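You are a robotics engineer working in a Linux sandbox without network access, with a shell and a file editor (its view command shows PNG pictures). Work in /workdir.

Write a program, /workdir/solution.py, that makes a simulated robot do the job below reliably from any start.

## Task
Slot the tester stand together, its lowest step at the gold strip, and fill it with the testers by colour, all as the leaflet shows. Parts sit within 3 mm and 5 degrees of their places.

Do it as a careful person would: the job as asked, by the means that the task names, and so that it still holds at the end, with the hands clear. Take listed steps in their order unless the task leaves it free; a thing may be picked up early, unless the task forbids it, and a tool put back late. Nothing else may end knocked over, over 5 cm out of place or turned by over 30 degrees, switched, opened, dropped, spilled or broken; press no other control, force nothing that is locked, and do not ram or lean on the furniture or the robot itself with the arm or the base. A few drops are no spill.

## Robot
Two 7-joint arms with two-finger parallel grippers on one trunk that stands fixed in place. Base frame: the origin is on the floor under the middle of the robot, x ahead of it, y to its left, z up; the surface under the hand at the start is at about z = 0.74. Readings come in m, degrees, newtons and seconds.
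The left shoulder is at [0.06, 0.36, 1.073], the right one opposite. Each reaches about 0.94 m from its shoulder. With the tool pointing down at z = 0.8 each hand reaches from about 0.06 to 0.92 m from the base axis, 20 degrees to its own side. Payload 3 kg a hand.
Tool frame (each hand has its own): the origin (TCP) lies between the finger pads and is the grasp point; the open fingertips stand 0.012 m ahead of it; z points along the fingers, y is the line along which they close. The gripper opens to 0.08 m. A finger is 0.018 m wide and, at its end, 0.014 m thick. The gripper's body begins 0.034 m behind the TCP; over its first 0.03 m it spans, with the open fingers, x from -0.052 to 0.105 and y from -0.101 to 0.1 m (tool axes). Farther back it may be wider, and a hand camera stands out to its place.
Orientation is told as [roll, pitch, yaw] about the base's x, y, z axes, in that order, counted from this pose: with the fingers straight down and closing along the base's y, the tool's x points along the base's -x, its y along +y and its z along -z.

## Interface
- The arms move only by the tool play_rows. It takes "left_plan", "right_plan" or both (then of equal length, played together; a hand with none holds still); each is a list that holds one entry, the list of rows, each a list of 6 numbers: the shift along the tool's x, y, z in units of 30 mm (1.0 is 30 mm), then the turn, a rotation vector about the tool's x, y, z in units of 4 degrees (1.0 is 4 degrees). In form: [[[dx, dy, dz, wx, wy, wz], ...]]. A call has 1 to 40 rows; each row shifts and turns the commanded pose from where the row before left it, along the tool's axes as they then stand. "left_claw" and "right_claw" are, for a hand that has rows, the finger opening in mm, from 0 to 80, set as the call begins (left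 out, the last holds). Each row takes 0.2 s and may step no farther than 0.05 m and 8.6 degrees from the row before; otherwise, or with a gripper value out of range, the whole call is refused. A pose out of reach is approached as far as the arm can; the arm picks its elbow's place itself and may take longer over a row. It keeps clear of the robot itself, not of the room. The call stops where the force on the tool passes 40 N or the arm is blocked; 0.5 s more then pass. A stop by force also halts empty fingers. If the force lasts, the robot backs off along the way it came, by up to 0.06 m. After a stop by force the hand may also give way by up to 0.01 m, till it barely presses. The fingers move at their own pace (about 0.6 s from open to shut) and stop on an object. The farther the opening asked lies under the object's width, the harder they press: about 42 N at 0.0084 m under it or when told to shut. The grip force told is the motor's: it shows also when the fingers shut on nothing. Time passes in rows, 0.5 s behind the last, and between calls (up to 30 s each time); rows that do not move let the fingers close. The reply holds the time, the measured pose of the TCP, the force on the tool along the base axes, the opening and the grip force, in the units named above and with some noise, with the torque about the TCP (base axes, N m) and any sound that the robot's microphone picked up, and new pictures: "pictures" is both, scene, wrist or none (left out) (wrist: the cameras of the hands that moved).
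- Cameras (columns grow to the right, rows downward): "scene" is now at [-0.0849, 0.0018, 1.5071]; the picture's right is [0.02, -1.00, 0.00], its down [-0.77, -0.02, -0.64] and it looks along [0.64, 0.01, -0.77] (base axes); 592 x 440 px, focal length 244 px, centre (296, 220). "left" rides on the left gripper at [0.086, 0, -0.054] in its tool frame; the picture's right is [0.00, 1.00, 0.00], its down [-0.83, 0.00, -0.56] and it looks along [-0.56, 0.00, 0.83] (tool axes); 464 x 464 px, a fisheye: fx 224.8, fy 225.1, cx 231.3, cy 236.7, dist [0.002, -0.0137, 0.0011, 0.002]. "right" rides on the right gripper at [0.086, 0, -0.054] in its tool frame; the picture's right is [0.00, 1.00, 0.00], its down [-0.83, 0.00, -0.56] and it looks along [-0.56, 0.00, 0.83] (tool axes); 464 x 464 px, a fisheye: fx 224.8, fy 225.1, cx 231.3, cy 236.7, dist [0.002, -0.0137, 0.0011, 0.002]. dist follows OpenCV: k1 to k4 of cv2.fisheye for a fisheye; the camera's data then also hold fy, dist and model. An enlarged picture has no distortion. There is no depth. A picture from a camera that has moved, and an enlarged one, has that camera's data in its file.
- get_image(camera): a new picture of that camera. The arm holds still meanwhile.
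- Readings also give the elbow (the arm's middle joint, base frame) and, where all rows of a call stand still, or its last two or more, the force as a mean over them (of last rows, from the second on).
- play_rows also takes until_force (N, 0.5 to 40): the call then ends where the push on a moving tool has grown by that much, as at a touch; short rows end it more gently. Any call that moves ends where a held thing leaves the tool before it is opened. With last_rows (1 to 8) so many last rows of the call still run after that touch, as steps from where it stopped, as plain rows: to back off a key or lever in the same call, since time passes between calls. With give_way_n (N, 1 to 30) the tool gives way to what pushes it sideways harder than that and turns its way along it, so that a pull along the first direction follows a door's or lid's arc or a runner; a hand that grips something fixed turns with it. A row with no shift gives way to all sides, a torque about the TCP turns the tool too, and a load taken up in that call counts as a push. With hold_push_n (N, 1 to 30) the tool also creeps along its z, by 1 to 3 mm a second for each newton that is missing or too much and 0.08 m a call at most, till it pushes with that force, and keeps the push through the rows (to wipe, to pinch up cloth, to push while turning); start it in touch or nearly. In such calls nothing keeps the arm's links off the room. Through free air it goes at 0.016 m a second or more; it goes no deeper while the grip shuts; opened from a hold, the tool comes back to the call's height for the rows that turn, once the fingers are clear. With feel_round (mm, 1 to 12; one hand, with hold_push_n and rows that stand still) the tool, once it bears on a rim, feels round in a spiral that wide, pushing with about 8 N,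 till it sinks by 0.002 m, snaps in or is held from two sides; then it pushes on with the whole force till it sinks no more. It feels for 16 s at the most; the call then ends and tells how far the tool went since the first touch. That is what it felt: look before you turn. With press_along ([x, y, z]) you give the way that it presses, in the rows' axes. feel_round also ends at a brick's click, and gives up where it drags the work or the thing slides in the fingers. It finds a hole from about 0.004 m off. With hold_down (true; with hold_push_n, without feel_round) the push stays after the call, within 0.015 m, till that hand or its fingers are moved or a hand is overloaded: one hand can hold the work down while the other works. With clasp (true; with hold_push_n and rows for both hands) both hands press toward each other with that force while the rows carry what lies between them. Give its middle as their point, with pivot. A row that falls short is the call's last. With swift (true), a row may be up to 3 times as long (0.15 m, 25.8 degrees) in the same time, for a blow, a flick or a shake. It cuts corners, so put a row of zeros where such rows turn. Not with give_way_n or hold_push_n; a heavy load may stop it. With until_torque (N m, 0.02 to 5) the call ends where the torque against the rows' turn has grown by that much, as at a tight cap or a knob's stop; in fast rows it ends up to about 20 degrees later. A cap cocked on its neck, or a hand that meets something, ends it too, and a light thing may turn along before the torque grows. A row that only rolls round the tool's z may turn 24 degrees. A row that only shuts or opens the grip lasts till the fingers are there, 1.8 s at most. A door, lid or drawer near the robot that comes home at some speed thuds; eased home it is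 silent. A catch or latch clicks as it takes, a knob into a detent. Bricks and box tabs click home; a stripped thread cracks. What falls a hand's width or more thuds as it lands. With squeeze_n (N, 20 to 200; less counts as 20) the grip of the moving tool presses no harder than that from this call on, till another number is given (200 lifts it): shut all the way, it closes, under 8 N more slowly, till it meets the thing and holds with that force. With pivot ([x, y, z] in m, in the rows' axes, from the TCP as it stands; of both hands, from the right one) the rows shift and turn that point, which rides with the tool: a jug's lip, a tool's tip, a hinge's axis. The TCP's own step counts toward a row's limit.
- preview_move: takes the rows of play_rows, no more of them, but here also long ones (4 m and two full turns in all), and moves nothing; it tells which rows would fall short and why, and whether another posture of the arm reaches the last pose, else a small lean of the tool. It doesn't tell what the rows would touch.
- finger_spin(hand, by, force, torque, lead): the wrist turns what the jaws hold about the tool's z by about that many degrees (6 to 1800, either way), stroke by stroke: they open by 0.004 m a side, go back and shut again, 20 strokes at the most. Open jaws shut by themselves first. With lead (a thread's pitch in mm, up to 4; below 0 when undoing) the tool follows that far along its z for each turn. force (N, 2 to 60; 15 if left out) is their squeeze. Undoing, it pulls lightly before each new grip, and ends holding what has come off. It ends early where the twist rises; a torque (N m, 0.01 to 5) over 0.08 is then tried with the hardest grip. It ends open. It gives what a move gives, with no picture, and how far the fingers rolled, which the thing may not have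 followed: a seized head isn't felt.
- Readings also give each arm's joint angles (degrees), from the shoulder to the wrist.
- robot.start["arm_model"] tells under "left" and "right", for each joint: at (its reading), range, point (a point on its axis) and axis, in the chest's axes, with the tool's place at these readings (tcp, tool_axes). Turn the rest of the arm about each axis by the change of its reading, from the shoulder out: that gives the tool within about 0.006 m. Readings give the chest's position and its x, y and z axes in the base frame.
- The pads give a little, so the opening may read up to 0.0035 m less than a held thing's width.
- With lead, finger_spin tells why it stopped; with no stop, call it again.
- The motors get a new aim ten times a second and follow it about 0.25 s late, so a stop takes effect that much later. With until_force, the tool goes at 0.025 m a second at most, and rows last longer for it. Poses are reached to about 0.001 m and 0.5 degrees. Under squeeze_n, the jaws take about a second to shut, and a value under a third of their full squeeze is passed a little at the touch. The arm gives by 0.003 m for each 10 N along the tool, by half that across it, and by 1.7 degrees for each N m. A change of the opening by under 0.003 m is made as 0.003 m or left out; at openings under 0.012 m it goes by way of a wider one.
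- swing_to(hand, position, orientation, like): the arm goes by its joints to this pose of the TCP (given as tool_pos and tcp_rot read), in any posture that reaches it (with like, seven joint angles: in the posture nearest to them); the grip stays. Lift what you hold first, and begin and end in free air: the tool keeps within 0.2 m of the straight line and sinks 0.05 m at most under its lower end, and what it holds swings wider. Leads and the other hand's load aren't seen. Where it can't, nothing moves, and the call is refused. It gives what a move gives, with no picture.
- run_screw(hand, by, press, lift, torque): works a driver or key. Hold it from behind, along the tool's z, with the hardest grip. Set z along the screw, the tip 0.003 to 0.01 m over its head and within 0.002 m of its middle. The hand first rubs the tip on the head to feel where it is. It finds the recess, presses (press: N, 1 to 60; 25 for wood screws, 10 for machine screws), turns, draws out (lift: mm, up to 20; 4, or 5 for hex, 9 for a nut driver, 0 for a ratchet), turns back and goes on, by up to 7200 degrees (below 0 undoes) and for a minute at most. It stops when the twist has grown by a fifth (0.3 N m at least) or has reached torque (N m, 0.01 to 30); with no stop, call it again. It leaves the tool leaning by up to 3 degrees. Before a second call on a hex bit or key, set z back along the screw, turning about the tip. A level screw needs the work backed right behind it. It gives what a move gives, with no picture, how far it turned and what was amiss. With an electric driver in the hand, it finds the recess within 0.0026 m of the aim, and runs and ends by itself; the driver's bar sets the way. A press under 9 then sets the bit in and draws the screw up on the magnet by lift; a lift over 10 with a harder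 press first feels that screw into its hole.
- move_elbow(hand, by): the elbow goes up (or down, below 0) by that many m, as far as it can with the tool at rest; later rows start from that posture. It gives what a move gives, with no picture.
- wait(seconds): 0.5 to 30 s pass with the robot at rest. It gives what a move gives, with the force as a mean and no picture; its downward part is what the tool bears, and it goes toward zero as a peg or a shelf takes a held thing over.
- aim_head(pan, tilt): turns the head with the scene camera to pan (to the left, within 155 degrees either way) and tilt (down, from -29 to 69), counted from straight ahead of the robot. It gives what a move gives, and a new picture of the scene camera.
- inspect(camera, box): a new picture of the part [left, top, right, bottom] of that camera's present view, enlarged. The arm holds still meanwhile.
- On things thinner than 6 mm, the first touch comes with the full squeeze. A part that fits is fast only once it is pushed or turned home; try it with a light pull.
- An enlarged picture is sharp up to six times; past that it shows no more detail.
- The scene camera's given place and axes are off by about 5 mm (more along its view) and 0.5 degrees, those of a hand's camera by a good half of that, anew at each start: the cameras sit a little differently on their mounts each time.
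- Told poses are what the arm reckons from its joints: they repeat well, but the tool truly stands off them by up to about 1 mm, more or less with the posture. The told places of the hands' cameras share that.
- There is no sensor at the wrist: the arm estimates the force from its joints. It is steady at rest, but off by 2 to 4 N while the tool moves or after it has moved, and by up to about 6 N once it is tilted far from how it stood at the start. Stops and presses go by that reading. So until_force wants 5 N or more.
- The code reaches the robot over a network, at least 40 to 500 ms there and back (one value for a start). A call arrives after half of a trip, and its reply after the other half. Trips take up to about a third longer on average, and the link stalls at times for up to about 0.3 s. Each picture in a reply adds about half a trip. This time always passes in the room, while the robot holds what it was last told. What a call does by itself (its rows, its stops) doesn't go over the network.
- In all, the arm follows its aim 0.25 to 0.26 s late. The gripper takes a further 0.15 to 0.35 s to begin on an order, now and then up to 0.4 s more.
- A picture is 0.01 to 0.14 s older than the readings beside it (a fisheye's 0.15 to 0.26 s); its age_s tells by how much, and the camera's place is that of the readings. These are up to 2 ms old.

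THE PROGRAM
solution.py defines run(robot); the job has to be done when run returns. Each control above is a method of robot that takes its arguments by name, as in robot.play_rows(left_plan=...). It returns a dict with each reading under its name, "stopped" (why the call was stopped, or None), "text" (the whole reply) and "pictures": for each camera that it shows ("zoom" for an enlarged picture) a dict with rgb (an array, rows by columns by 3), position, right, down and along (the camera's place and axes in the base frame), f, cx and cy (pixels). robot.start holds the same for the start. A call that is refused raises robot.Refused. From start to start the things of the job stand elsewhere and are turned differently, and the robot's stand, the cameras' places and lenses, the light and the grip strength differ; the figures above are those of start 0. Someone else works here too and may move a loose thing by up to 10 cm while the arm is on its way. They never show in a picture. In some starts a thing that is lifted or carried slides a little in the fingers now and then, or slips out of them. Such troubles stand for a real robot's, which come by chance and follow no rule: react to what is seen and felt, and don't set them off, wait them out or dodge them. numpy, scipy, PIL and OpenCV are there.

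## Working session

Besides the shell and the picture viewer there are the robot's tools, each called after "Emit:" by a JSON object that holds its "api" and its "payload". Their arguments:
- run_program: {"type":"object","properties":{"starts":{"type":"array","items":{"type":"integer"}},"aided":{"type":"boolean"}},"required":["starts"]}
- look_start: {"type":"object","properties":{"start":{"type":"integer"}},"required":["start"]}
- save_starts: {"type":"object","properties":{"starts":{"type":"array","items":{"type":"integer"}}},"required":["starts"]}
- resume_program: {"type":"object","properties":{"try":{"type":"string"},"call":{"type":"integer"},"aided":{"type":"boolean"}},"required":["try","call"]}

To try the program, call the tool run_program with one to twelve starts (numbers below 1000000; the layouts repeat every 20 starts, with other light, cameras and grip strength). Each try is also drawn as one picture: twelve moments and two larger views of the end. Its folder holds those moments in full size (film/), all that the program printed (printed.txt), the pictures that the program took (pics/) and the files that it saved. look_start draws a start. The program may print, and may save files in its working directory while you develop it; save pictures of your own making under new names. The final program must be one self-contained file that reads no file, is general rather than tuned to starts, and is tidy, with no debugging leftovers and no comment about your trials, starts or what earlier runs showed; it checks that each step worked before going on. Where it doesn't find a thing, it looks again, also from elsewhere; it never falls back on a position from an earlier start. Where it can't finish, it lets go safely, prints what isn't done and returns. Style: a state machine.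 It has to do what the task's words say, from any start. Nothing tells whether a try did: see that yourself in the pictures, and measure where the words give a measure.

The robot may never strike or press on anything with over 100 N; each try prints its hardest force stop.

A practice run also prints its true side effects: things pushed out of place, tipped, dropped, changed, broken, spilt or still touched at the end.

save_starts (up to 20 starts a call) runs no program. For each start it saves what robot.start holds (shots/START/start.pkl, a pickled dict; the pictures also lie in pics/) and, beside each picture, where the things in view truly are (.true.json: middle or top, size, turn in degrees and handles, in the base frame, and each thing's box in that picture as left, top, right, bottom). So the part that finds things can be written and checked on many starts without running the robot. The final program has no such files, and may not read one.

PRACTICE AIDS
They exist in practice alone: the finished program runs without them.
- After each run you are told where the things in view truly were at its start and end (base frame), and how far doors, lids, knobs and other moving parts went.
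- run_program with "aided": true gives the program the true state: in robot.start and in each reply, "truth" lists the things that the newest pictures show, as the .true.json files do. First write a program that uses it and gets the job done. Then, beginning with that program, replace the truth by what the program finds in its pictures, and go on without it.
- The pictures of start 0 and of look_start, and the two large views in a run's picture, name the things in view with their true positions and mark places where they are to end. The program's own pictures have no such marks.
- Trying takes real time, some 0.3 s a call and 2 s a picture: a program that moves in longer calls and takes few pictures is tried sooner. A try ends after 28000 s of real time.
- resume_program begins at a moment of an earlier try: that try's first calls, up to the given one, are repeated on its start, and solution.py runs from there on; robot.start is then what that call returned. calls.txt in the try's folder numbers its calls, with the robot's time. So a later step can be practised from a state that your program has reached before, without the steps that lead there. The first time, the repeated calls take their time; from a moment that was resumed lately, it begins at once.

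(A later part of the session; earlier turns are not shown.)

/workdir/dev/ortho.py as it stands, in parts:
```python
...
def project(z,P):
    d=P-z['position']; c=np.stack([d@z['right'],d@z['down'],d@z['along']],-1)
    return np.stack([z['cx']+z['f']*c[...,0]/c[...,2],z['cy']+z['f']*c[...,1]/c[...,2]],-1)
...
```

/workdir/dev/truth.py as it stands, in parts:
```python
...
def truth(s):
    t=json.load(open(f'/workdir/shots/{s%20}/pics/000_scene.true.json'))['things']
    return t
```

```bash
cd /workdir; mkdir -p src; cat > src/00_head.py <<'E'
"""Slot the tester stand together and fill it with the testers, as its leaflet shows.

The job runs as a state machine (class Job). Things are found by their colours and then measured by
fitting their edges in the pictures; each one is measured again in the fingers and in its seat.
Lengths are in millimetres and angles in degrees; a pose is a 4 x 4 matrix in the base frame.
"""
from dataclasses import dataclass
from functools import cached_property

import cv2
import numpy as np
from scipy.spatial.transform import Rotation

TABLE_Z = 740.0


# ---------------------------------------------------------------------------------------------------
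# Poses
# ---------------------------------------------------------------------------------------------------

def frame(position=(0, 0, 0), axes=None):
    pose = np.eye(4)
    pose[:3, 3] = position
    if axes is not None:
        pose[:3, :3] = axes
    return pose


def shift(x=0.0, y=0.0, z=0.0):
    return frame((x, y, z))


def turn(x=0.0, y=0.0, z=0.0):
    """A turn by a rotation vector."""
    return frame(axes=Rotation.from_rotvec([x, y, z], degrees=True).as_matrix())


def nudge(change):
    """The pose for six numbers: a shift and a rotation vector."""
    return shift(*change[:3]) @ turn(*change[3:6])


def change_of(pose):
    """The six numbers of a pose; the reverse of nudge."""
    return np.r_[pose[:3, 3], Rotation.from_matrix(pose[:3, :3]).as_rotvec(degrees=True)]


def inverse(pose):
    return frame(-pose[:3, :3].T @ pose[:3, 3], pose[:3, :3].T)


def apply(pose, points):
    return np.asarray(points, float) @ pose[:3, :3].T + pose[:3, 3]


def yaw_of(pose):
    """How far a pose is turned about the vertical, judged by its y axis."""
    return np.degrees(np.arctan2(-pose[0, 1], pose[1, 1]))


def tilt_of(pose):
    return np.degrees(np.arccos(np.clip(pose[2, 2], -1, 1)))


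def unit(vectors):
    vectors = np.asarray(vectors, float)
    return vectors / np.maximum(np.linalg.norm(vectors, axis=-1, keepdims=True), 1e-9)


def grid(*axes):
    return np.stack(np.meshgrid(*axes, indexing="ij"), -1).reshape(-1, len(axes))


def circle(radius, count=24, centre=(0, 0)):
    angles = np.arange(count) * 2 * np.pi / count
    return np.c_[np.cos(angles), np.sin(angles)] * radius + centre


def rectangle(x0, x1, y0, y1):
    return np.array([(x0, y0), (x1, y0), (x1, y1), (x0, y1)], float)

E
cat > src/10_shapes.py <<'E'

# ---------------------------------------------------------------------------------------------------
# Shapes: edges for the cameras, solids for hiding and for keeping clear
# ---------------------------------------------------------------------------------------------------

@dataclass
class Solid:
    """A box, its upright edges rounded by radius (a cylinder where it has no width of its own)."""
    pose: np.ndarray
    half: np.ndarray
    radius: float = 0.0

    def moved(self, pose):
        return Solid(pose @ self.pose, self.half, self.radius)

    @property
    def extent(self):
        return self.half + (self.radius, self.radius, 0)

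    def distance(self, points):
        excess = np.abs((points - self.pose[:3, 3]) @ self.pose[:3, :3]) - self.half
        x, y, z = excess[..., 0], excess[..., 1], excess[..., 2]
        side = np.hypot(np.maximum(x, 0), np.maximum(y, 0)) + np.minimum(np.maximum(x, y), 0) - self.radius
        return np.hypot(np.maximum(side, 0), np.maximum(z, 0)) + np.minimum(np.maximum(side, z), 0)

    def hides(self, eye, points, grow=0.0):
        """Which of the points lie behind this solid as seen from eye."""
        start = (eye - self.pose[:3, 3]) @ self.pose[:3, :3]
        ray = (points - eye) @ self.pose[:3, :3]
        ray = np.where(np.abs(ray) < 1e-9, 1e-9, ray)
        near, far = (-self.extent - grow - start) / ray, (self.extent + grow - start) / ray
        enter, leave = np.minimum(near, far).max(-1), np.maximum(near, far).min(-1)
        return (enter < leave) & (enter < 1) & (leave > 0)

    def skin(self, step):
        """Points all over the surface."""
        points = grid(*[np.linspace(-e, e, int(np.ceil(2 * e / step)) + 1) for e in self.extent])
        points = points[(np.abs(points) > self.extent - 1e-6).any(1)]
        if self.radius:
            points[:, :2] *= np.minimum(1, self.radius / np.maximum(np.hypot(*points[:, :2].T), 1e-6))[:, None]
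        return apply(self.pose, points)


def box(x0, x1, y0, y1, z0, z1):
    low, high = np.array([x0, y0, z0], float), np.array([x1, y1, z1], float)
    return Solid(frame((low + high) / 2), np.abs(high - low) / 2)


def cylinder(radius, z0, z1):
    return Solid(shift(z=(z0 + z1) / 2), np.array([0, 0, abs(z1 - z0) / 2]), radius)


def moved(solids, pose):
    return [solid.moved(pose) for solid in solids]


def clearance(points, solids):
    """The least distance from each set of points (last axis but one) to the solids."""
    least = np.full(points.shape[:-2], 200.0)
    low, high = points.reshape(-1, 3).min(0), points.reshape(-1, 3).max(0)
    for solid in solids:
        reach = np.abs(solid.pose[:3, :3]) @ solid.extent + 60
        if (solid.pose[:3, 3] > low - reach).all() and (solid.pose[:3, 3] < high + reach).all():
            least = np.minimum(least, solid.distance(points).min(-1))
    return least


class Shape:
    """A flat-faced part. Each edge sample is a point, a tangent and the normals of its two faces."""

    def __init__(self, solids=()):
        self.solids = list(solids)
        self.samples = np.zeros((0, 4, 3))

    def line(self, a, b, face, other_face, step=4.0, least=1):
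        a, b = np.array(a, float), np.array(b, float)
        count = max(least, int(np.linalg.norm(b - a) / step))
        shares = (np.arange(count) + 1) / (count + 1) if least > 1 else (np.arange(count) + 0.5) / count
        rows = [(a + share * (b - a), unit(b - a), face, other_face) for share in shares]
        self.samples = np.concatenate([self.samples, np.array(rows, float)])

    def prism(self, outline, low, high, upright=False):
        """An anticlockwise outline in x, y drawn out along z, or (upright) one in x, z drawn out along y."""
        order = [0, 2, 1] if upright else [0, 1, 2]
        outline = np.array(outline, float)
        sides = np.roll(outline, -1, 0) - outline
        normals = np.c_[unit(sides[:, ::-1] * (1, -1)), np.zeros(len(sides))][:, order]
        axis = np.eye(3)[2][order]
        for i, (corner, side) in enumerate(zip(outline, sides)):
            ends = [np.r_[corner, level][order] for level in (low, high)]
            self.line(*ends, normals[i - 1], normals[i], step=3.0, least=4)
            if np.hypot(*side) > 4:
                for end, face in zip(ends, (-axis, axis)):
                    self.line(end, end + np.r_[side, 0][order], normals[i], face)
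        return self

    def rim(self, outline, z, up=1):
        """The outline of an opening or an inlay in a level face."""
        for a, b in zip(outline, np.roll(outline, -1, 0)):
            self.line((*a, z), (*b, z), (0, 0, up), (0, 0, up), step=3.0)
        return self

    def add(self, other, pose):
        samples = other.samples @ pose[:3, :3].T
        samples[:, 0] += pose[:3, 3]
        self.samples = np.concatenate([self.samples, samples])
        self.solids += moved(other.solids, pose)
        return self

    def edges(self, eye):
        """Points and tangents of the edges that show from eye."""
        points, tangents = self.samples[:, 0], self.samples[:, 1]
        facing = np.einsum("nk,nfk->nf", unit(eye - points), self.samples[:, 2:])
        grazing = (facing.min(1) > 0) & (facing.min(1) < 0.06)
        seen = (facing.max(1) > 0.01) & ~grazing
        for solid in self.solids:
            seen &= ~solid.hides(eye, points + 0.3 * self.samples[:, 2:].sum(1), grow=-0.1)
        return points[seen], tangents[seen]

    @cached_property
    def skin(self):
        return np.concatenate([solid.skin(10) for solid in self.solids])


class Turned(Shape):
    """A round part: a stack of (radius, bottom, top) cylinders on the z axis."""

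    def __init__(self, *stack):
        super().__init__(cylinder(*piece) for piece in stack)
        self.stack = stack

    def edges(self, eye):
        points, tangents = [], []
        bearing, span = np.arctan2(eye[1], eye[0]), np.hypot(*eye[:2])
        for index, (radius, bottom, top) in enumerate(self.stack):
            limb = np.arccos(min(1.0, radius / max(span, 1e-6)))
            for angle in (bearing - limb, bearing + limb) if limb > 0.2 else ():
                for z in np.arange(bottom + 2, top - 1, 2.0):
                    points.append((radius * np.cos(angle), radius * np.sin(angle), z))
                    tangents.append((0, 0, 1))
            ends = [(bottom, -1)] * (index == 0) + [(top, 1)] * (index == len(self.stack) - 1)
            for z, outward in ends:
                arc = np.pi if (eye[2] - z) * outward > 0 else limb
                for angle in bearing + np.linspace(-arc, arc, int(arc * radius) + 1):
                    points.append((radius * np.cos(angle), radius * np.sin(angle), z))
                    tangents.append((-np.sin(angle), np.cos(angle), 0))
        points, tangents = np.array(points, float), np.array(tangents, float)
        along_ray = eye + (points - eye)[:, None] * np.linspace(0.5, 0.995, 60)[:, None]
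        seen = clearance(along_ray, self.solids) > -0.5
        return points[seen], tangents[seen]


CHAMFER = 1.5
STEPS = ((-73, 20), (-15, 52), (43, 84))  # middle and height of the cheek's steps


def tab(middle, width, foot, height):
    """The outline of a chamfered tab, from right to left."""
    right, left, top, ease = middle + width / 2, middle - width / 2, foot + height, CHAMFER
    return [(right, foot), (right, top - ease), (right - ease, top), (left + ease, top), (left, top - ease), (left, foot)]


def notch(middle, width, mouth, depth):
    """The outline of a notch with a chamfered mouth, from right to left; it opens upward if depth > 0."""
    right, left, ease = middle + width / 2, middle - width / 2, np.sign(depth) * CHAMFER
    return [(right + CHAMFER, mouth), (right, mouth - ease), (right, mouth - depth),
            (left, mouth - depth), (left, mouth - ease), (left - CHAMFER, mouth)]


def make_cheek():
    """x runs from the low front to the post at the back; z = 0 is the shoulder above the tenon."""
    outline = [(-102, 0), (-80, 0), (-80, -12.5), (-78.5, -14), (78.5, -14), (80, -12.5), (80, 0), (102, 0), (102, 134.5)]
    outline += notch(87, 7, 134.5, 22) + [(72, 134.5)]
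    solids = [box(-80, 80, -4.5, 4.5, -14, 0), box(72, 102, -4.5, 4.5, 0, 134.5)]
    for middle, height in STEPS[::-1]:
        outline += [(middle + 29, height)] + (notch(5, 7, height, 20) if height == 52 else [])
        outline += tab(middle, 20, height, 12) + [(middle - 29, height)]
        solids += [box(middle - 29, middle + 29, -4.5, 4.5, 0, height),
                   box(middle - 10, middle + 10, -4.5, 4.5, height, height + 11)]
    return Shape(solids).prism(outline, -4.5, 4.5, upright=True)


def make_board(height, notch_depth):
    """The brace or the sign, standing on its notched edge."""
    outline = [(-125, 0)] + notch(-110, 10, 0, -notch_depth)[::-1] + notch(110, 10, 0, -notch_depth)[::-1]
    outline += [(125, 0), (125, height), (-125, height)]
    return Shape([box(-125, 125, -3, 3, 0, height)]).prism(outline, -3, 3, upright=True)


def make_shelf(pockets, radius):
    shape = Shape([box(-125, 125, -27, 27, 0, 12)]).prism(rectangle(-125, 125, -27, 27), 0, 12)
    for x in (-110, 110):
        hole = rectangle(x - 5, x + 5, -10.5, 10.5)
        shape.rim(hole, 12).rim(hole, 0, up=-1)
    for x in pockets:
        shape.rim(circle(radius, 32, (x, 0)), 12)
    return shape


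def make_plinth():
    """z = 0 is the top; the gold strip runs along the front, at -y."""
    shape = Shape([box(-135, 135, -112, 112, -26, 0)]).prism(rectangle(-135, 135, -112, 112), -26, 0)
    for x in (-110, 110):
        shape.rim(rectangle(x - 5, x + 5, -75.5, 85.5), 0)
    return shape.rim(rectangle(-90, 90, -110, -100), 0)


BOTTLE_POCKETS, POT_POCKETS = (-75, -25, 25, 75), (-64.5, 0, 64.5)
PLINTH, CHEEK, BRACE, SIGN = make_plinth(), make_cheek(), make_board(40, 20), make_board(110, 14)
BOTTLE_SHELF, POT_SHELF = make_shelf(BOTTLE_POCKETS, 14.75), make_shelf(POT_POCKETS, 21)
SPRAY = Turned((13.9, 0, 53), (9.3, 57, 88))
DROPPER = Turned((13.9, 0, 53), (9.3, 57, 70), (5.6, 70, 88))
POT = Turned((19.5, 0, 28), (20, 28, 41))
RACK = Shape([box(-135, 135, -95, 95, -20, 0)]).prism(rectangle(-135, 135, -95, 95), -20, 0)
RACK_SLOTS = ((CHEEK, shift(y=75)), (CHEEK, shift(y=25)), (BRACE, shift(0, -25, -14)), (SIGN, shift(0, -75, -14)))

E
cat > src/20_vision.py <<'E'

# ---------------------------------------------------------------------------------------------------
# Pictures
# ---------------------------------------------------------------------------------------------------

TABLE_RGB = np.array([116, 140, 165], np.float32) / 255
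# Hue, saturation and brightness of each material, once a picture is balanced on the table's blue.
COLOURS = {
    "table": (210, 0.30, 0.60), "shade": (212, 0.30, 0.38), "wood": (39, 0.40, 0.68), "walnut": (23, 0.37, 0.32),
    "rack": (31, 0.48, 0.42), "sign": (110, 0.18, 0.20), "white": (60, 0.04, 0.80), "grey": (60, 0.04, 0.50),
    "yellow": (45, 0.69, 0.72), "green": (112, 0.32, 0.58), "pink": (340, 0.29, 0.72), "purple": (264, 0.44, 0.52),
    "teal": (178, 0.55, 0.52), "black": (220, 0.06, 0.21), "brown": (17, 0.52, 0.33), "red": (2, 0.63, 0.50),
    "orange": (28, 0.70, 0.72), "blue": (228, 0.55, 0.48),
}


def sample(image, pixels):
    """The image's values at an array of pixels with three axes; 0 outside."""
    pixels = np.clip(pixels, -1e4, 1e4).astype(np.float32)
    return cv2.remap(image, pixels[..., 0], pixels[..., 1], cv2.INTER_LINEAR)


class View:
    """A picture, with the pose of its camera and the solids of the hand that carries it."""

    def __init__(self, picture, correction=np.eye(4), hand=()):
        self.rgb = np.asarray(picture["rgb"], np.float32) / 255
        axes = np.array([picture["right"], picture["down"], picture["along"]], float).T
        self.told = frame(np.array(picture["position"]) * 1000, Rotation.from_matrix(axes).as_matrix())
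        self.pose = self.told @ correction
        self.focal = np.array([picture["f"], picture.get("fy", picture["f"])], float)
        self.centre = np.array([picture["cx"], picture["cy"]], float)
        self.distortion = picture["dist"] if picture.get("model") == "fisheye" else None
        self.size = np.array(self.rgb.shape[1::-1])
        self.hand = list(hand)

    @property
    def eye(self):
        return self.pose[:3, 3]

    def project(self, points):
        """Pixels of points that are given in the camera's axes."""
        if self.distortion is None:
            return self.centre + self.focal * points[..., :2] / np.maximum(points[..., 2:], 1e-3)
        radius = np.maximum(np.hypot(points[..., 0], points[..., 1]), 1e-9)
        angle = np.minimum(np.arctan2(radius, points[..., 2]), 1.5)
        bent = angle * (1 + sum(k * angle ** (2 * i + 2) for i, k in enumerate(self.distortion)))
        return self.centre + self.focal * points[..., :2] * (bent / radius)[..., None]

    def pixels(self, points):
        return self.project(apply(inverse(self.pose), points))

    def contains(self, pixels, margin=3):
        inside = ((pixels > margin) & (pixels < self.size - 1 - margin)).all(-1)
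        if self.distortion is not None:
            inside &= np.linalg.norm(pixels - self.size / 2, axis=-1) < self.size[0] / 2 + 12 - margin
        return inside

    @cached_property
    def free(self):
        """1 where the picture shows the room, 0 where it shows the hand or nothing."""
        mask = self.contains(grid(*map(np.arange, self.size)), 0).reshape(self.size).T.astype(np.uint8).copy()
        for solid in self.hand:
            points = solid.skin(8)
            for piece in np.array_split(points[np.argsort(self.pixels(points)[:, 0])], 1 + len(points) // 150):
                cv2.fillConvexPoly(mask, cv2.convexHull(self.pixels(piece).round().astype(np.int32)), 0)
        return cv2.erode(mask, np.ones((7, 7), np.uint8)).astype(np.float32)

    @cached_property
    def gradient(self):
        smooth = np.log(cv2.GaussianBlur(self.rgb, (0, 0), 0.8) + 0.12)
        return [cv2.Sobel(smooth, cv2.CV_32F, dx, 1 - dx, scale=1 / 8) for dx in (1, 0)]

    @cached_property
    def balanced(self):
        """The picture scaled so that the table has its own blue."""
        pixels = self.pixels(grid(np.arange(300, 800, 8), np.arange(-550, 550, 8), [TABLE_Z]))[None]
        seen = sample(self.rgb, pixels)[sample(self.free, pixels) > 0.99]
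        blueness = (seen[:, 2] - seen[:, 0]) / (seen.sum(1) + 0.1)
        if len(seen) < 30:
            return self.rgb
        table = seen[blueness > np.percentile(blueness, 90) - 0.045]
        return cv2.GaussianBlur(self.rgb, (0, 0), 0.6) * TABLE_RGB / np.median(table, 0)

    @cached_property
    def materials(self):
        """For each material, how likely each pixel shows it."""
        hue, saturation, brightness = cv2.split(cv2.cvtColor(self.balanced.astype(np.float32), cv2.COLOR_RGB2HSV))
        hue, brightness = np.radians(hue), np.log(brightness + 0.04)
        likely = {}
        for name, (h, s, v) in COLOURS.items():
            off_hue = 2 * saturation * s * (1 - np.cos(hue - np.float32(np.radians(h)))) / 0.055 ** 2
            off_rest = ((saturation - s) / (0.05 + 0.1 * s)) ** 2 + ((brightness - np.float32(np.log(v + 0.04))) / 0.24) ** 2
            likely[name] = (1 + (off_hue + off_rest) / 8) ** -5
        total = sum(likely.values()) + 0.002
        return {name: (value / total).astype(np.float32) for name, value in likely.items()}


# ---------------------------------------------------------------------------------------------------
# Finding things roughly, by colour
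# ---------------------------------------------------------------------------------------------------

TABLE_AREA = (130, 1080, -760, 800)
CELL = 4.0


def patch(materials, weight, points):
    """Points of a thing (z above the table) that should, or if weight < 0 should not, show these materials."""
    return tuple(materials.split()), weight, np.array(points, float)


def slab(x0, x1, y0, y1, z, step=16):
    return grid(*[np.linspace(a, b, int((b - a) / step) + 1) for a, b in ((x0, x1), (y0, y1))], [z])


def border(x, y, z):
    points = slab(-x, x, -y, y, z)
    return points[(np.abs(points[:, :2]) > (x - 1, y - 1)).any(1)]


def rings(radius, heights, count=6):
    return [(*point, z) for z in heights for point in circle(radius, count)]


def search(views, patches, yaws=(0,), area=TABLE_AREA, count=1, apart=30):
    """The best matches of a thing's patches on the table, as (score, pose on the table)."""
    rim = int(max(np.hypot(*points[:, :2].T).max() for _, _, points in patches) / CELL) + 2
    xs, ys = (np.arange(low - rim * CELL, high + rim * CELL, CELL) for low, high in (area[:2], area[2:]))
    layers = []
    for materials, weight, points in patches:
        for z in np.unique(points[:, 2]):
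            plane = grid(xs, ys, [TABLE_Z + z]).reshape(len(xs), len(ys), 3)
            shown, seen = 0, 1e-3
            for view in views:
                pixels = view.pixels(plane)
                shown = shown + sample(sum(view.materials[name] for name in materials) * view.free, pixels)
                seen = seen + sample(view.free, pixels)
            layers.append((shown / seen * (weight / len(points)), points[points[:, 2] == z]))
    rows, columns = len(xs) - 2 * rim, len(ys) - 2 * rim
    scores = np.zeros((len(yaws), rows, columns), np.float32)
    for score, yaw in zip(scores, yaws):
        for layer, points in layers:
            for i, j in (apply(turn(z=yaw), points)[:, :2] / CELL).round().astype(int) + rim:
                score += layer[i:i + rows, j:j + columns]
    best, best_yaw, matches = scores.max(0), scores.argmax(0), []
    for _ in range(count):
        i, j = np.unravel_index(best.argmax(), best.shape)
        matches.append((float(best[i, j]), shift(xs[i + rim], ys[j + rim], TABLE_Z) @ turn(z=yaws[best_yaw[i, j]])))
        cv2.circle(best, (int(j), int(i)), int(apart / CELL), -1, -1)
    return matches


# ---------------------------------------------------------------------------------------------------
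# Measuring things, by their edges
# ---------------------------------------------------------------------------------------------------

@dataclass
class Fit:
    pose: np.ndarray
    quality: float  # the share of the expected edges that the pictures show
    count: int      # how many edge samples were expected


def edge_profiles(view, pixels, normals, reach):
    """The strength (0 to 1) of edges found across each expected edge, and their exact offsets."""
    offsets = np.arange(-reach - 1, reach + 2)
    line = pixels[:, None] + offsets[:, None] * normals[:, None]
    tangents = normals[:, ::-1] * (1, -1)
    gx, gy = (sum(sample(part, line + along * tangents[:, None]) for along in (-1.5, 0, 1.5)) / 3 for part in view.gradient)
    across, along = (np.linalg.norm(gx * way[:, :1, None] + gy * way[:, 1:, None], axis=-1) for way in (normals, tangents))
    before, here, after = across[:, :-2], across[:, 1:-1], across[:, 2:]
    clean = np.maximum(here - 1.5 * along[:, 1:-1], 0) ** 2
    strength = clean / (clean + 0.025 ** 2) * (here > before) * (here >= after) * view.contains(line[:, 1:-1])
    return strength, offsets[1:-1] + 0.5 * (after - before) / np.maximum(2 * here - before - after, 1e-9)


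def gather_edges(shape, views, placing, guess, spread, blockers):
    """For the shape's edges in sight: how they move with each unknown, and the edges found near them."""
    found = []
    for view in views:
        to_camera = placing(guess, view)
        points, tangents = shape.edges(inverse(to_camera)[:3, 3])
        pixels = view.project(apply(to_camera, points))
        ways = view.project(apply(to_camera, points + 0.1 * tangents)) - pixels
        lengths = np.linalg.norm(ways, axis=1)
        seen = view.contains(pixels) & (lengths * np.linalg.norm(apply(to_camera, points), axis=1) > 0.02 * view.focal[0])
        in_room = apply(view.pose @ to_camera, points)
        for solid in list(blockers) + view.hand:
            seen &= ~solid.hides(view.eye, in_room + 1.0 * unit(view.eye - in_room), grow=-0.2)
        if seen.any():
            points, pixels, normals = points[seen], pixels[seen], unit(ways[seen, ::-1] * (1, -1))
            slopes = [((view.project(apply(placing(guess + 0.01 * step, view), points)) - pixels) * normals).sum(1) * 100
                      for step in np.eye(len(guess))]
            found.append((view, pixels, normals, np.array(slopes).T))
    if not found:
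        return None
    slopes = np.concatenate([item[3] for item in found])
    reach = int(np.clip(2.2 * np.percentile(np.linalg.norm(slopes * spread, axis=1), 85), 5, 60))
    profiles = [edge_profiles(view, pixels, normals, reach) for view, pixels, normals, _ in found]
    return slopes, np.concatenate([p[0] for p in profiles]), np.concatenate([p[1] for p in profiles])


def best_jump(slopes, strength, spread, guess, prior):
    """The change of the unknowns that lays most expected edges on found ones, by narrowing random trials."""
    random = np.random.default_rng(0)
    chosen = random.permutation(len(slopes))[:450]
    slopes, strength, reach = slopes[chosen], strength[chosen].astype(np.float32), strength.shape[1] // 2
    width = max(1.0, 0.2 * np.median(np.linalg.norm(slopes * spread, axis=1)))
    seeds, scatter = np.zeros((1, len(spread))), spread
    for _ in range(5):
        trials = seeds[random.integers(len(seeds), size=2500)] + random.normal(size=(2500, len(spread))) * scatter
        trials = np.concatenate([seeds, trials])
        padded = np.pad(strength, ((0, 0), (int(3 * width) + 2,) * 2))
        near = np.max([np.roll(padded, k, 1) * np.exp(-0.5 * (k / width) ** 2)
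                       for k in range(-int(2.5 * width), int(2.5 * width) + 1)], 0)
        columns = np.clip((trials @ slopes.T + reach + int(3 * width) + 2.5).astype(int), 0, near.shape[1] - 1)
        scores = near[np.arange(len(slopes)), columns].mean(1) - 0.002 * (((guess + trials) / prior) ** 2).sum(1)
        seeds = trials[np.argsort(-scores)[:25]]
        scatter, width = scatter * 0.45, max(0.9, width * 0.7)
    return seeds[0]


def fit_edges(shape, views, placing, prior, blockers=(), jumps=2):
    """Fit unknowns, expected near 0 within prior, where placing(unknowns, view) puts the shape in a camera."""
    prior = np.maximum(np.array(prior, float), 1e-4)
    guess, quality, count = np.zeros(len(prior)), 0.0, 0
    for stage, share in enumerate([1, 0.4][:jumps] + [0, 0]):
        edges = gather_edges(shape, views, placing, guess, prior * share, blockers)
        if edges is None or len(edges[0]) < 12:
            return guess, 0.0, 0
        slopes, strength, offsets = edges
        change = best_jump(slopes, strength, prior * share, guess, prior) if share else np.zeros(len(prior))
        for width in (1.5, 1.0, 0.8, 0.7, 0.7):
            misses = offsets - (slopes @ change)[:, None]
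            match = strength * np.exp(-0.5 * (misses / width) ** 2)
            weights, misses = match.max(1), misses[np.arange(len(match)), match.argmax(1)]
            weighted = slopes.T * weights
            change += np.linalg.solve(weighted @ slopes + np.diag(prior ** -2.0),
                                      weighted @ misses - (guess + change) / prior ** 2)
        guess, quality, count = guess + change, float(((np.abs(misses) < 1.0) & (weights > 0.15)).mean()), len(misses)
    return guess, quality, count


def fit_pose(shape, views, pose, prior, blockers=(), pivot=np.eye(4), jumps=2):
    """Measure a thing expected at pose; prior tells how far it may be off along and about the pivot's axes."""
    def placed(change):
        return pose @ pivot @ nudge(change) @ inverse(pivot)

    change, quality, count = fit_edges(shape, views, lambda change, view: inverse(view.pose) @ placed(change),
                                       prior, blockers, jumps)
    return Fit(placed(change), quality, count)

E
cat > dev/dbg.py <<'E'
import sys,glob,json,pickle
exec(''.join(open(f).read() for f in sorted(glob.glob('/workdir/src/*.py'))))
def load(f):
    z=json.load(open(f[:-4]+'.json'));z['rgb']=cv2.imread(f)[...,::-1];return z
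def overlay(view,items,scale=2,blockers=(),im=None):
    if im is None: im=cv2.resize((view.rgb[...,::-1]*255).astype(np.uint8),None,fx=scale,fy=scale,interpolation=cv2.INTER_CUBIC)
    for shape,pose,col in items:
        P,_=shape.edges(apply(inverse(pose),view.eye)); P=apply(pose,P)
        ok=np.ones(len(P),bool)
        for s in list(blockers)+view.hand: ok&=~s.hides(view.eye,P+unit(view.eye-P),-0.2)
        for u in (view.pixels(P[ok])+0.5)*scale-0.5:
            if 0<=u[0]<im.shape[1]-1 and 0<=u[1]<im.shape[0]-1: im[int(u[1]+.5),int(u[0]+.5)]=col
    return im
def tpose(t,dz):
    return shift(*(np.array(t['centre'])*1000+[0,0,dz]))@turn(z=t['yaw'])
def truth(s):
    T=json.load(open(f'/workdir/shots/{s%20}/pics/000_scene.true.json'))['things']
    N=['plinth','cheek1','cheek2','brace','sign','white','yellow','green','pshelf','brown','red','orange','blue','bshelf','pink','purple']
    dz={'plinth':13,'cheek1':-60.5,'cheek2':-60.5,'brace':-20,'sign':-55,'pshelf':-6,'bshelf':-6}
    out={n:tpose(t,dz.get(n,0)) for n,t in zip(N,T)}
    for n in out:
        if n not in dz: out[n][2,3]=740
    return out
E
cat > tmp/t1.py <<'E'
exec(open('/workdir/dev/dbg.py').read())
import time
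T=truth(0);ims=[]
P='runs/005_start0/pics/'
for f,shape,name,prior,bl in (('014_zoom',PLINTH,'plinth',[6,6,3,.5,.5,2],[]),('007_zoom',BOTTLE_SHELF,'bshelf',[6,6,3,.5,.5,2],[]),('024_right',CHEEK,'cheek1',[6,6,3,1,1,2],moved(RACK.solids,shift(634,-267,760))),('027_right',PLINTH,'plinth',[6,6,3,.5,.5,2],[])):
    v=View(load(P+f+'.png'));t=time.time()
    r=fit_pose(shape,[v],T[name]@nudge([4,-5,0,0,0,2]),prior,bl)
    print(f,change_of(inverse(T[name])@r.pose).round(2),r.quality,r.count,time.time()-t)
    ims.append(overlay(v,[(shape,r.pose,(0,0,255))],1.6,bl))
cv2.imwrite('tmp/a.png',np.vstack([np.hstack(ims[:2]),np.hstack(ims[2:])]))
E
python3 tmp/t1.py
```

```text
014_zoom [ 0.23  3.27 -1.57 -0.41  0.36 -0.01] 0.6929530201342282 596 0.17004632949829102
007_zoom [-1.71 -3.68 -1.95 -0.84  0.34  0.4 ] 0.9141104294478528 326 0.1051335334777832
024_right [-0.39  1.07 -2.77 -0.18  0.42 -0.14] 0.7721518987341772 237 0.0745384693145752
027_right [-1.31  1.74 -3.45 -0.18 -0.   -0.31] 0.8252148997134671 349 0.10429501533508301
```

View /workdir/tmp/a.png

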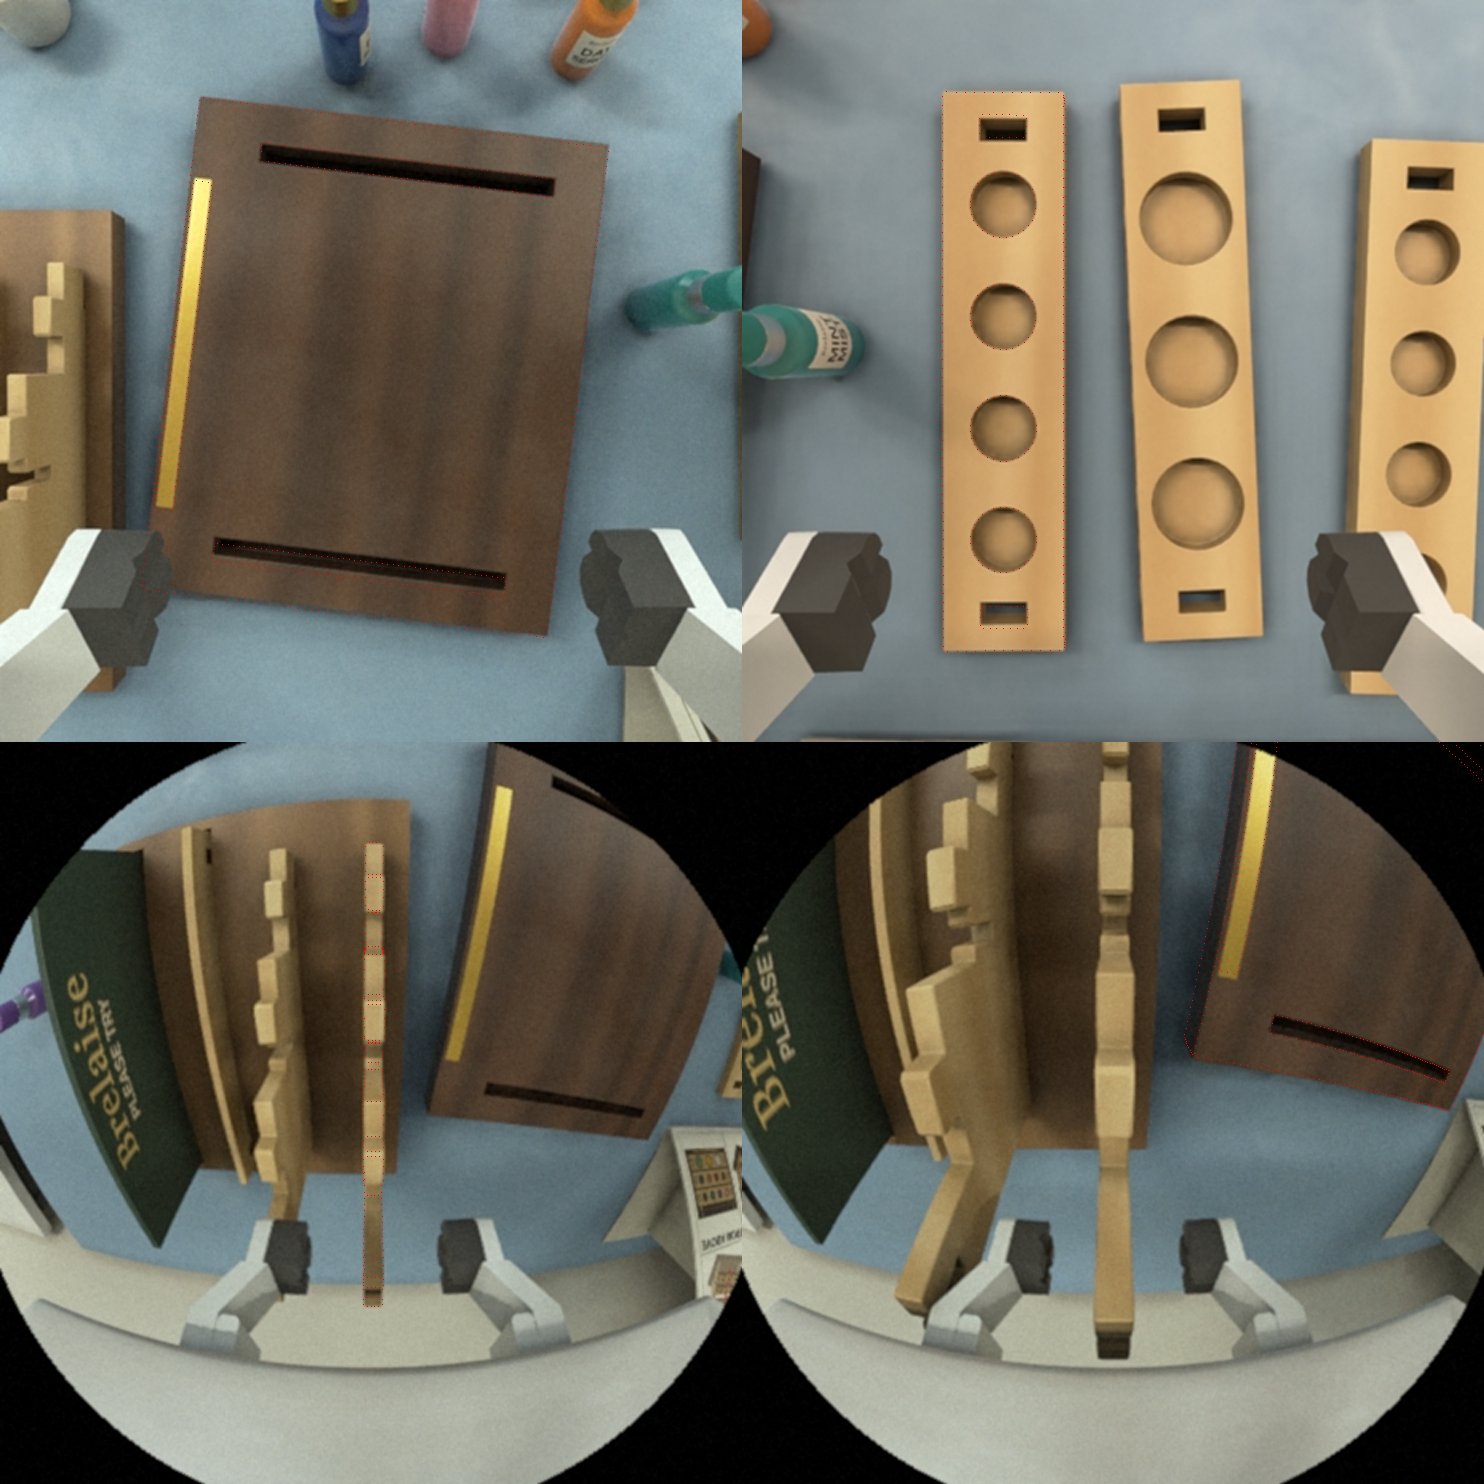

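```bash
cd /workdir; ls -la . src dev
```

```text
.:
total 48
drwxr-xr-x  9 agent agent 4096 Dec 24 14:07 .
drwxr-xr-x 22 root  root  4096 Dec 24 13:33 ..
drwxr-xr-x  2 agent agent 4096 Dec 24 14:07 dev
drwxr-xr-x  2 agent agent 4096 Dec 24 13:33 pics
drwxr-xr-x 19 agent agent 4096 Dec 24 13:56 runs
drwxr-xr-x 22 agent agent 4096 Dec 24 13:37 shots
-rw-r--r--  1 agent agent 4534 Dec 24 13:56 solution.py
drwxr-xr-x  2 agent agent 4096 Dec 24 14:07 src
drwxr-xr-x  3 agent agent 4096 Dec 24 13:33 start0
drwxr-xr-x  2 agent agent 4096 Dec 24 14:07 tmp

dev:
total 28
drwxr-xr-x 2 agent agent 4096 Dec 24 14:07 .
drwxr-xr-x 9 agent agent 4096 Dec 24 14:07 ..
-rw-r--r-- 1 agent agent 1324 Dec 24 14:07 dbg.py
-rw-r--r-- 1 agent agent 2446 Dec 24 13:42 lib0.py
-rw-r--r-- 1 agent agent  746 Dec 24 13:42 mont.py
-rw-r--r-- 1 agent agent 1221 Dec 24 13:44 ortho.py
-rw-r--r-- 1 agent agent  273 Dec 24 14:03 truth.py

src:
total 40
drwxr-xr-x 2 agent agent  4096 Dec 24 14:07 .
drwxr-xr-x 9 agent agent  4096 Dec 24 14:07 ..
-rw-r--r-- 1 agent agent  2381 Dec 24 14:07 00_head.py
-rw-r--r-- 1 agent agent 10301 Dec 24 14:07 10_shapes.py
-rw-r--r-- 1 agent agent 13626 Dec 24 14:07 20_vision.py
```

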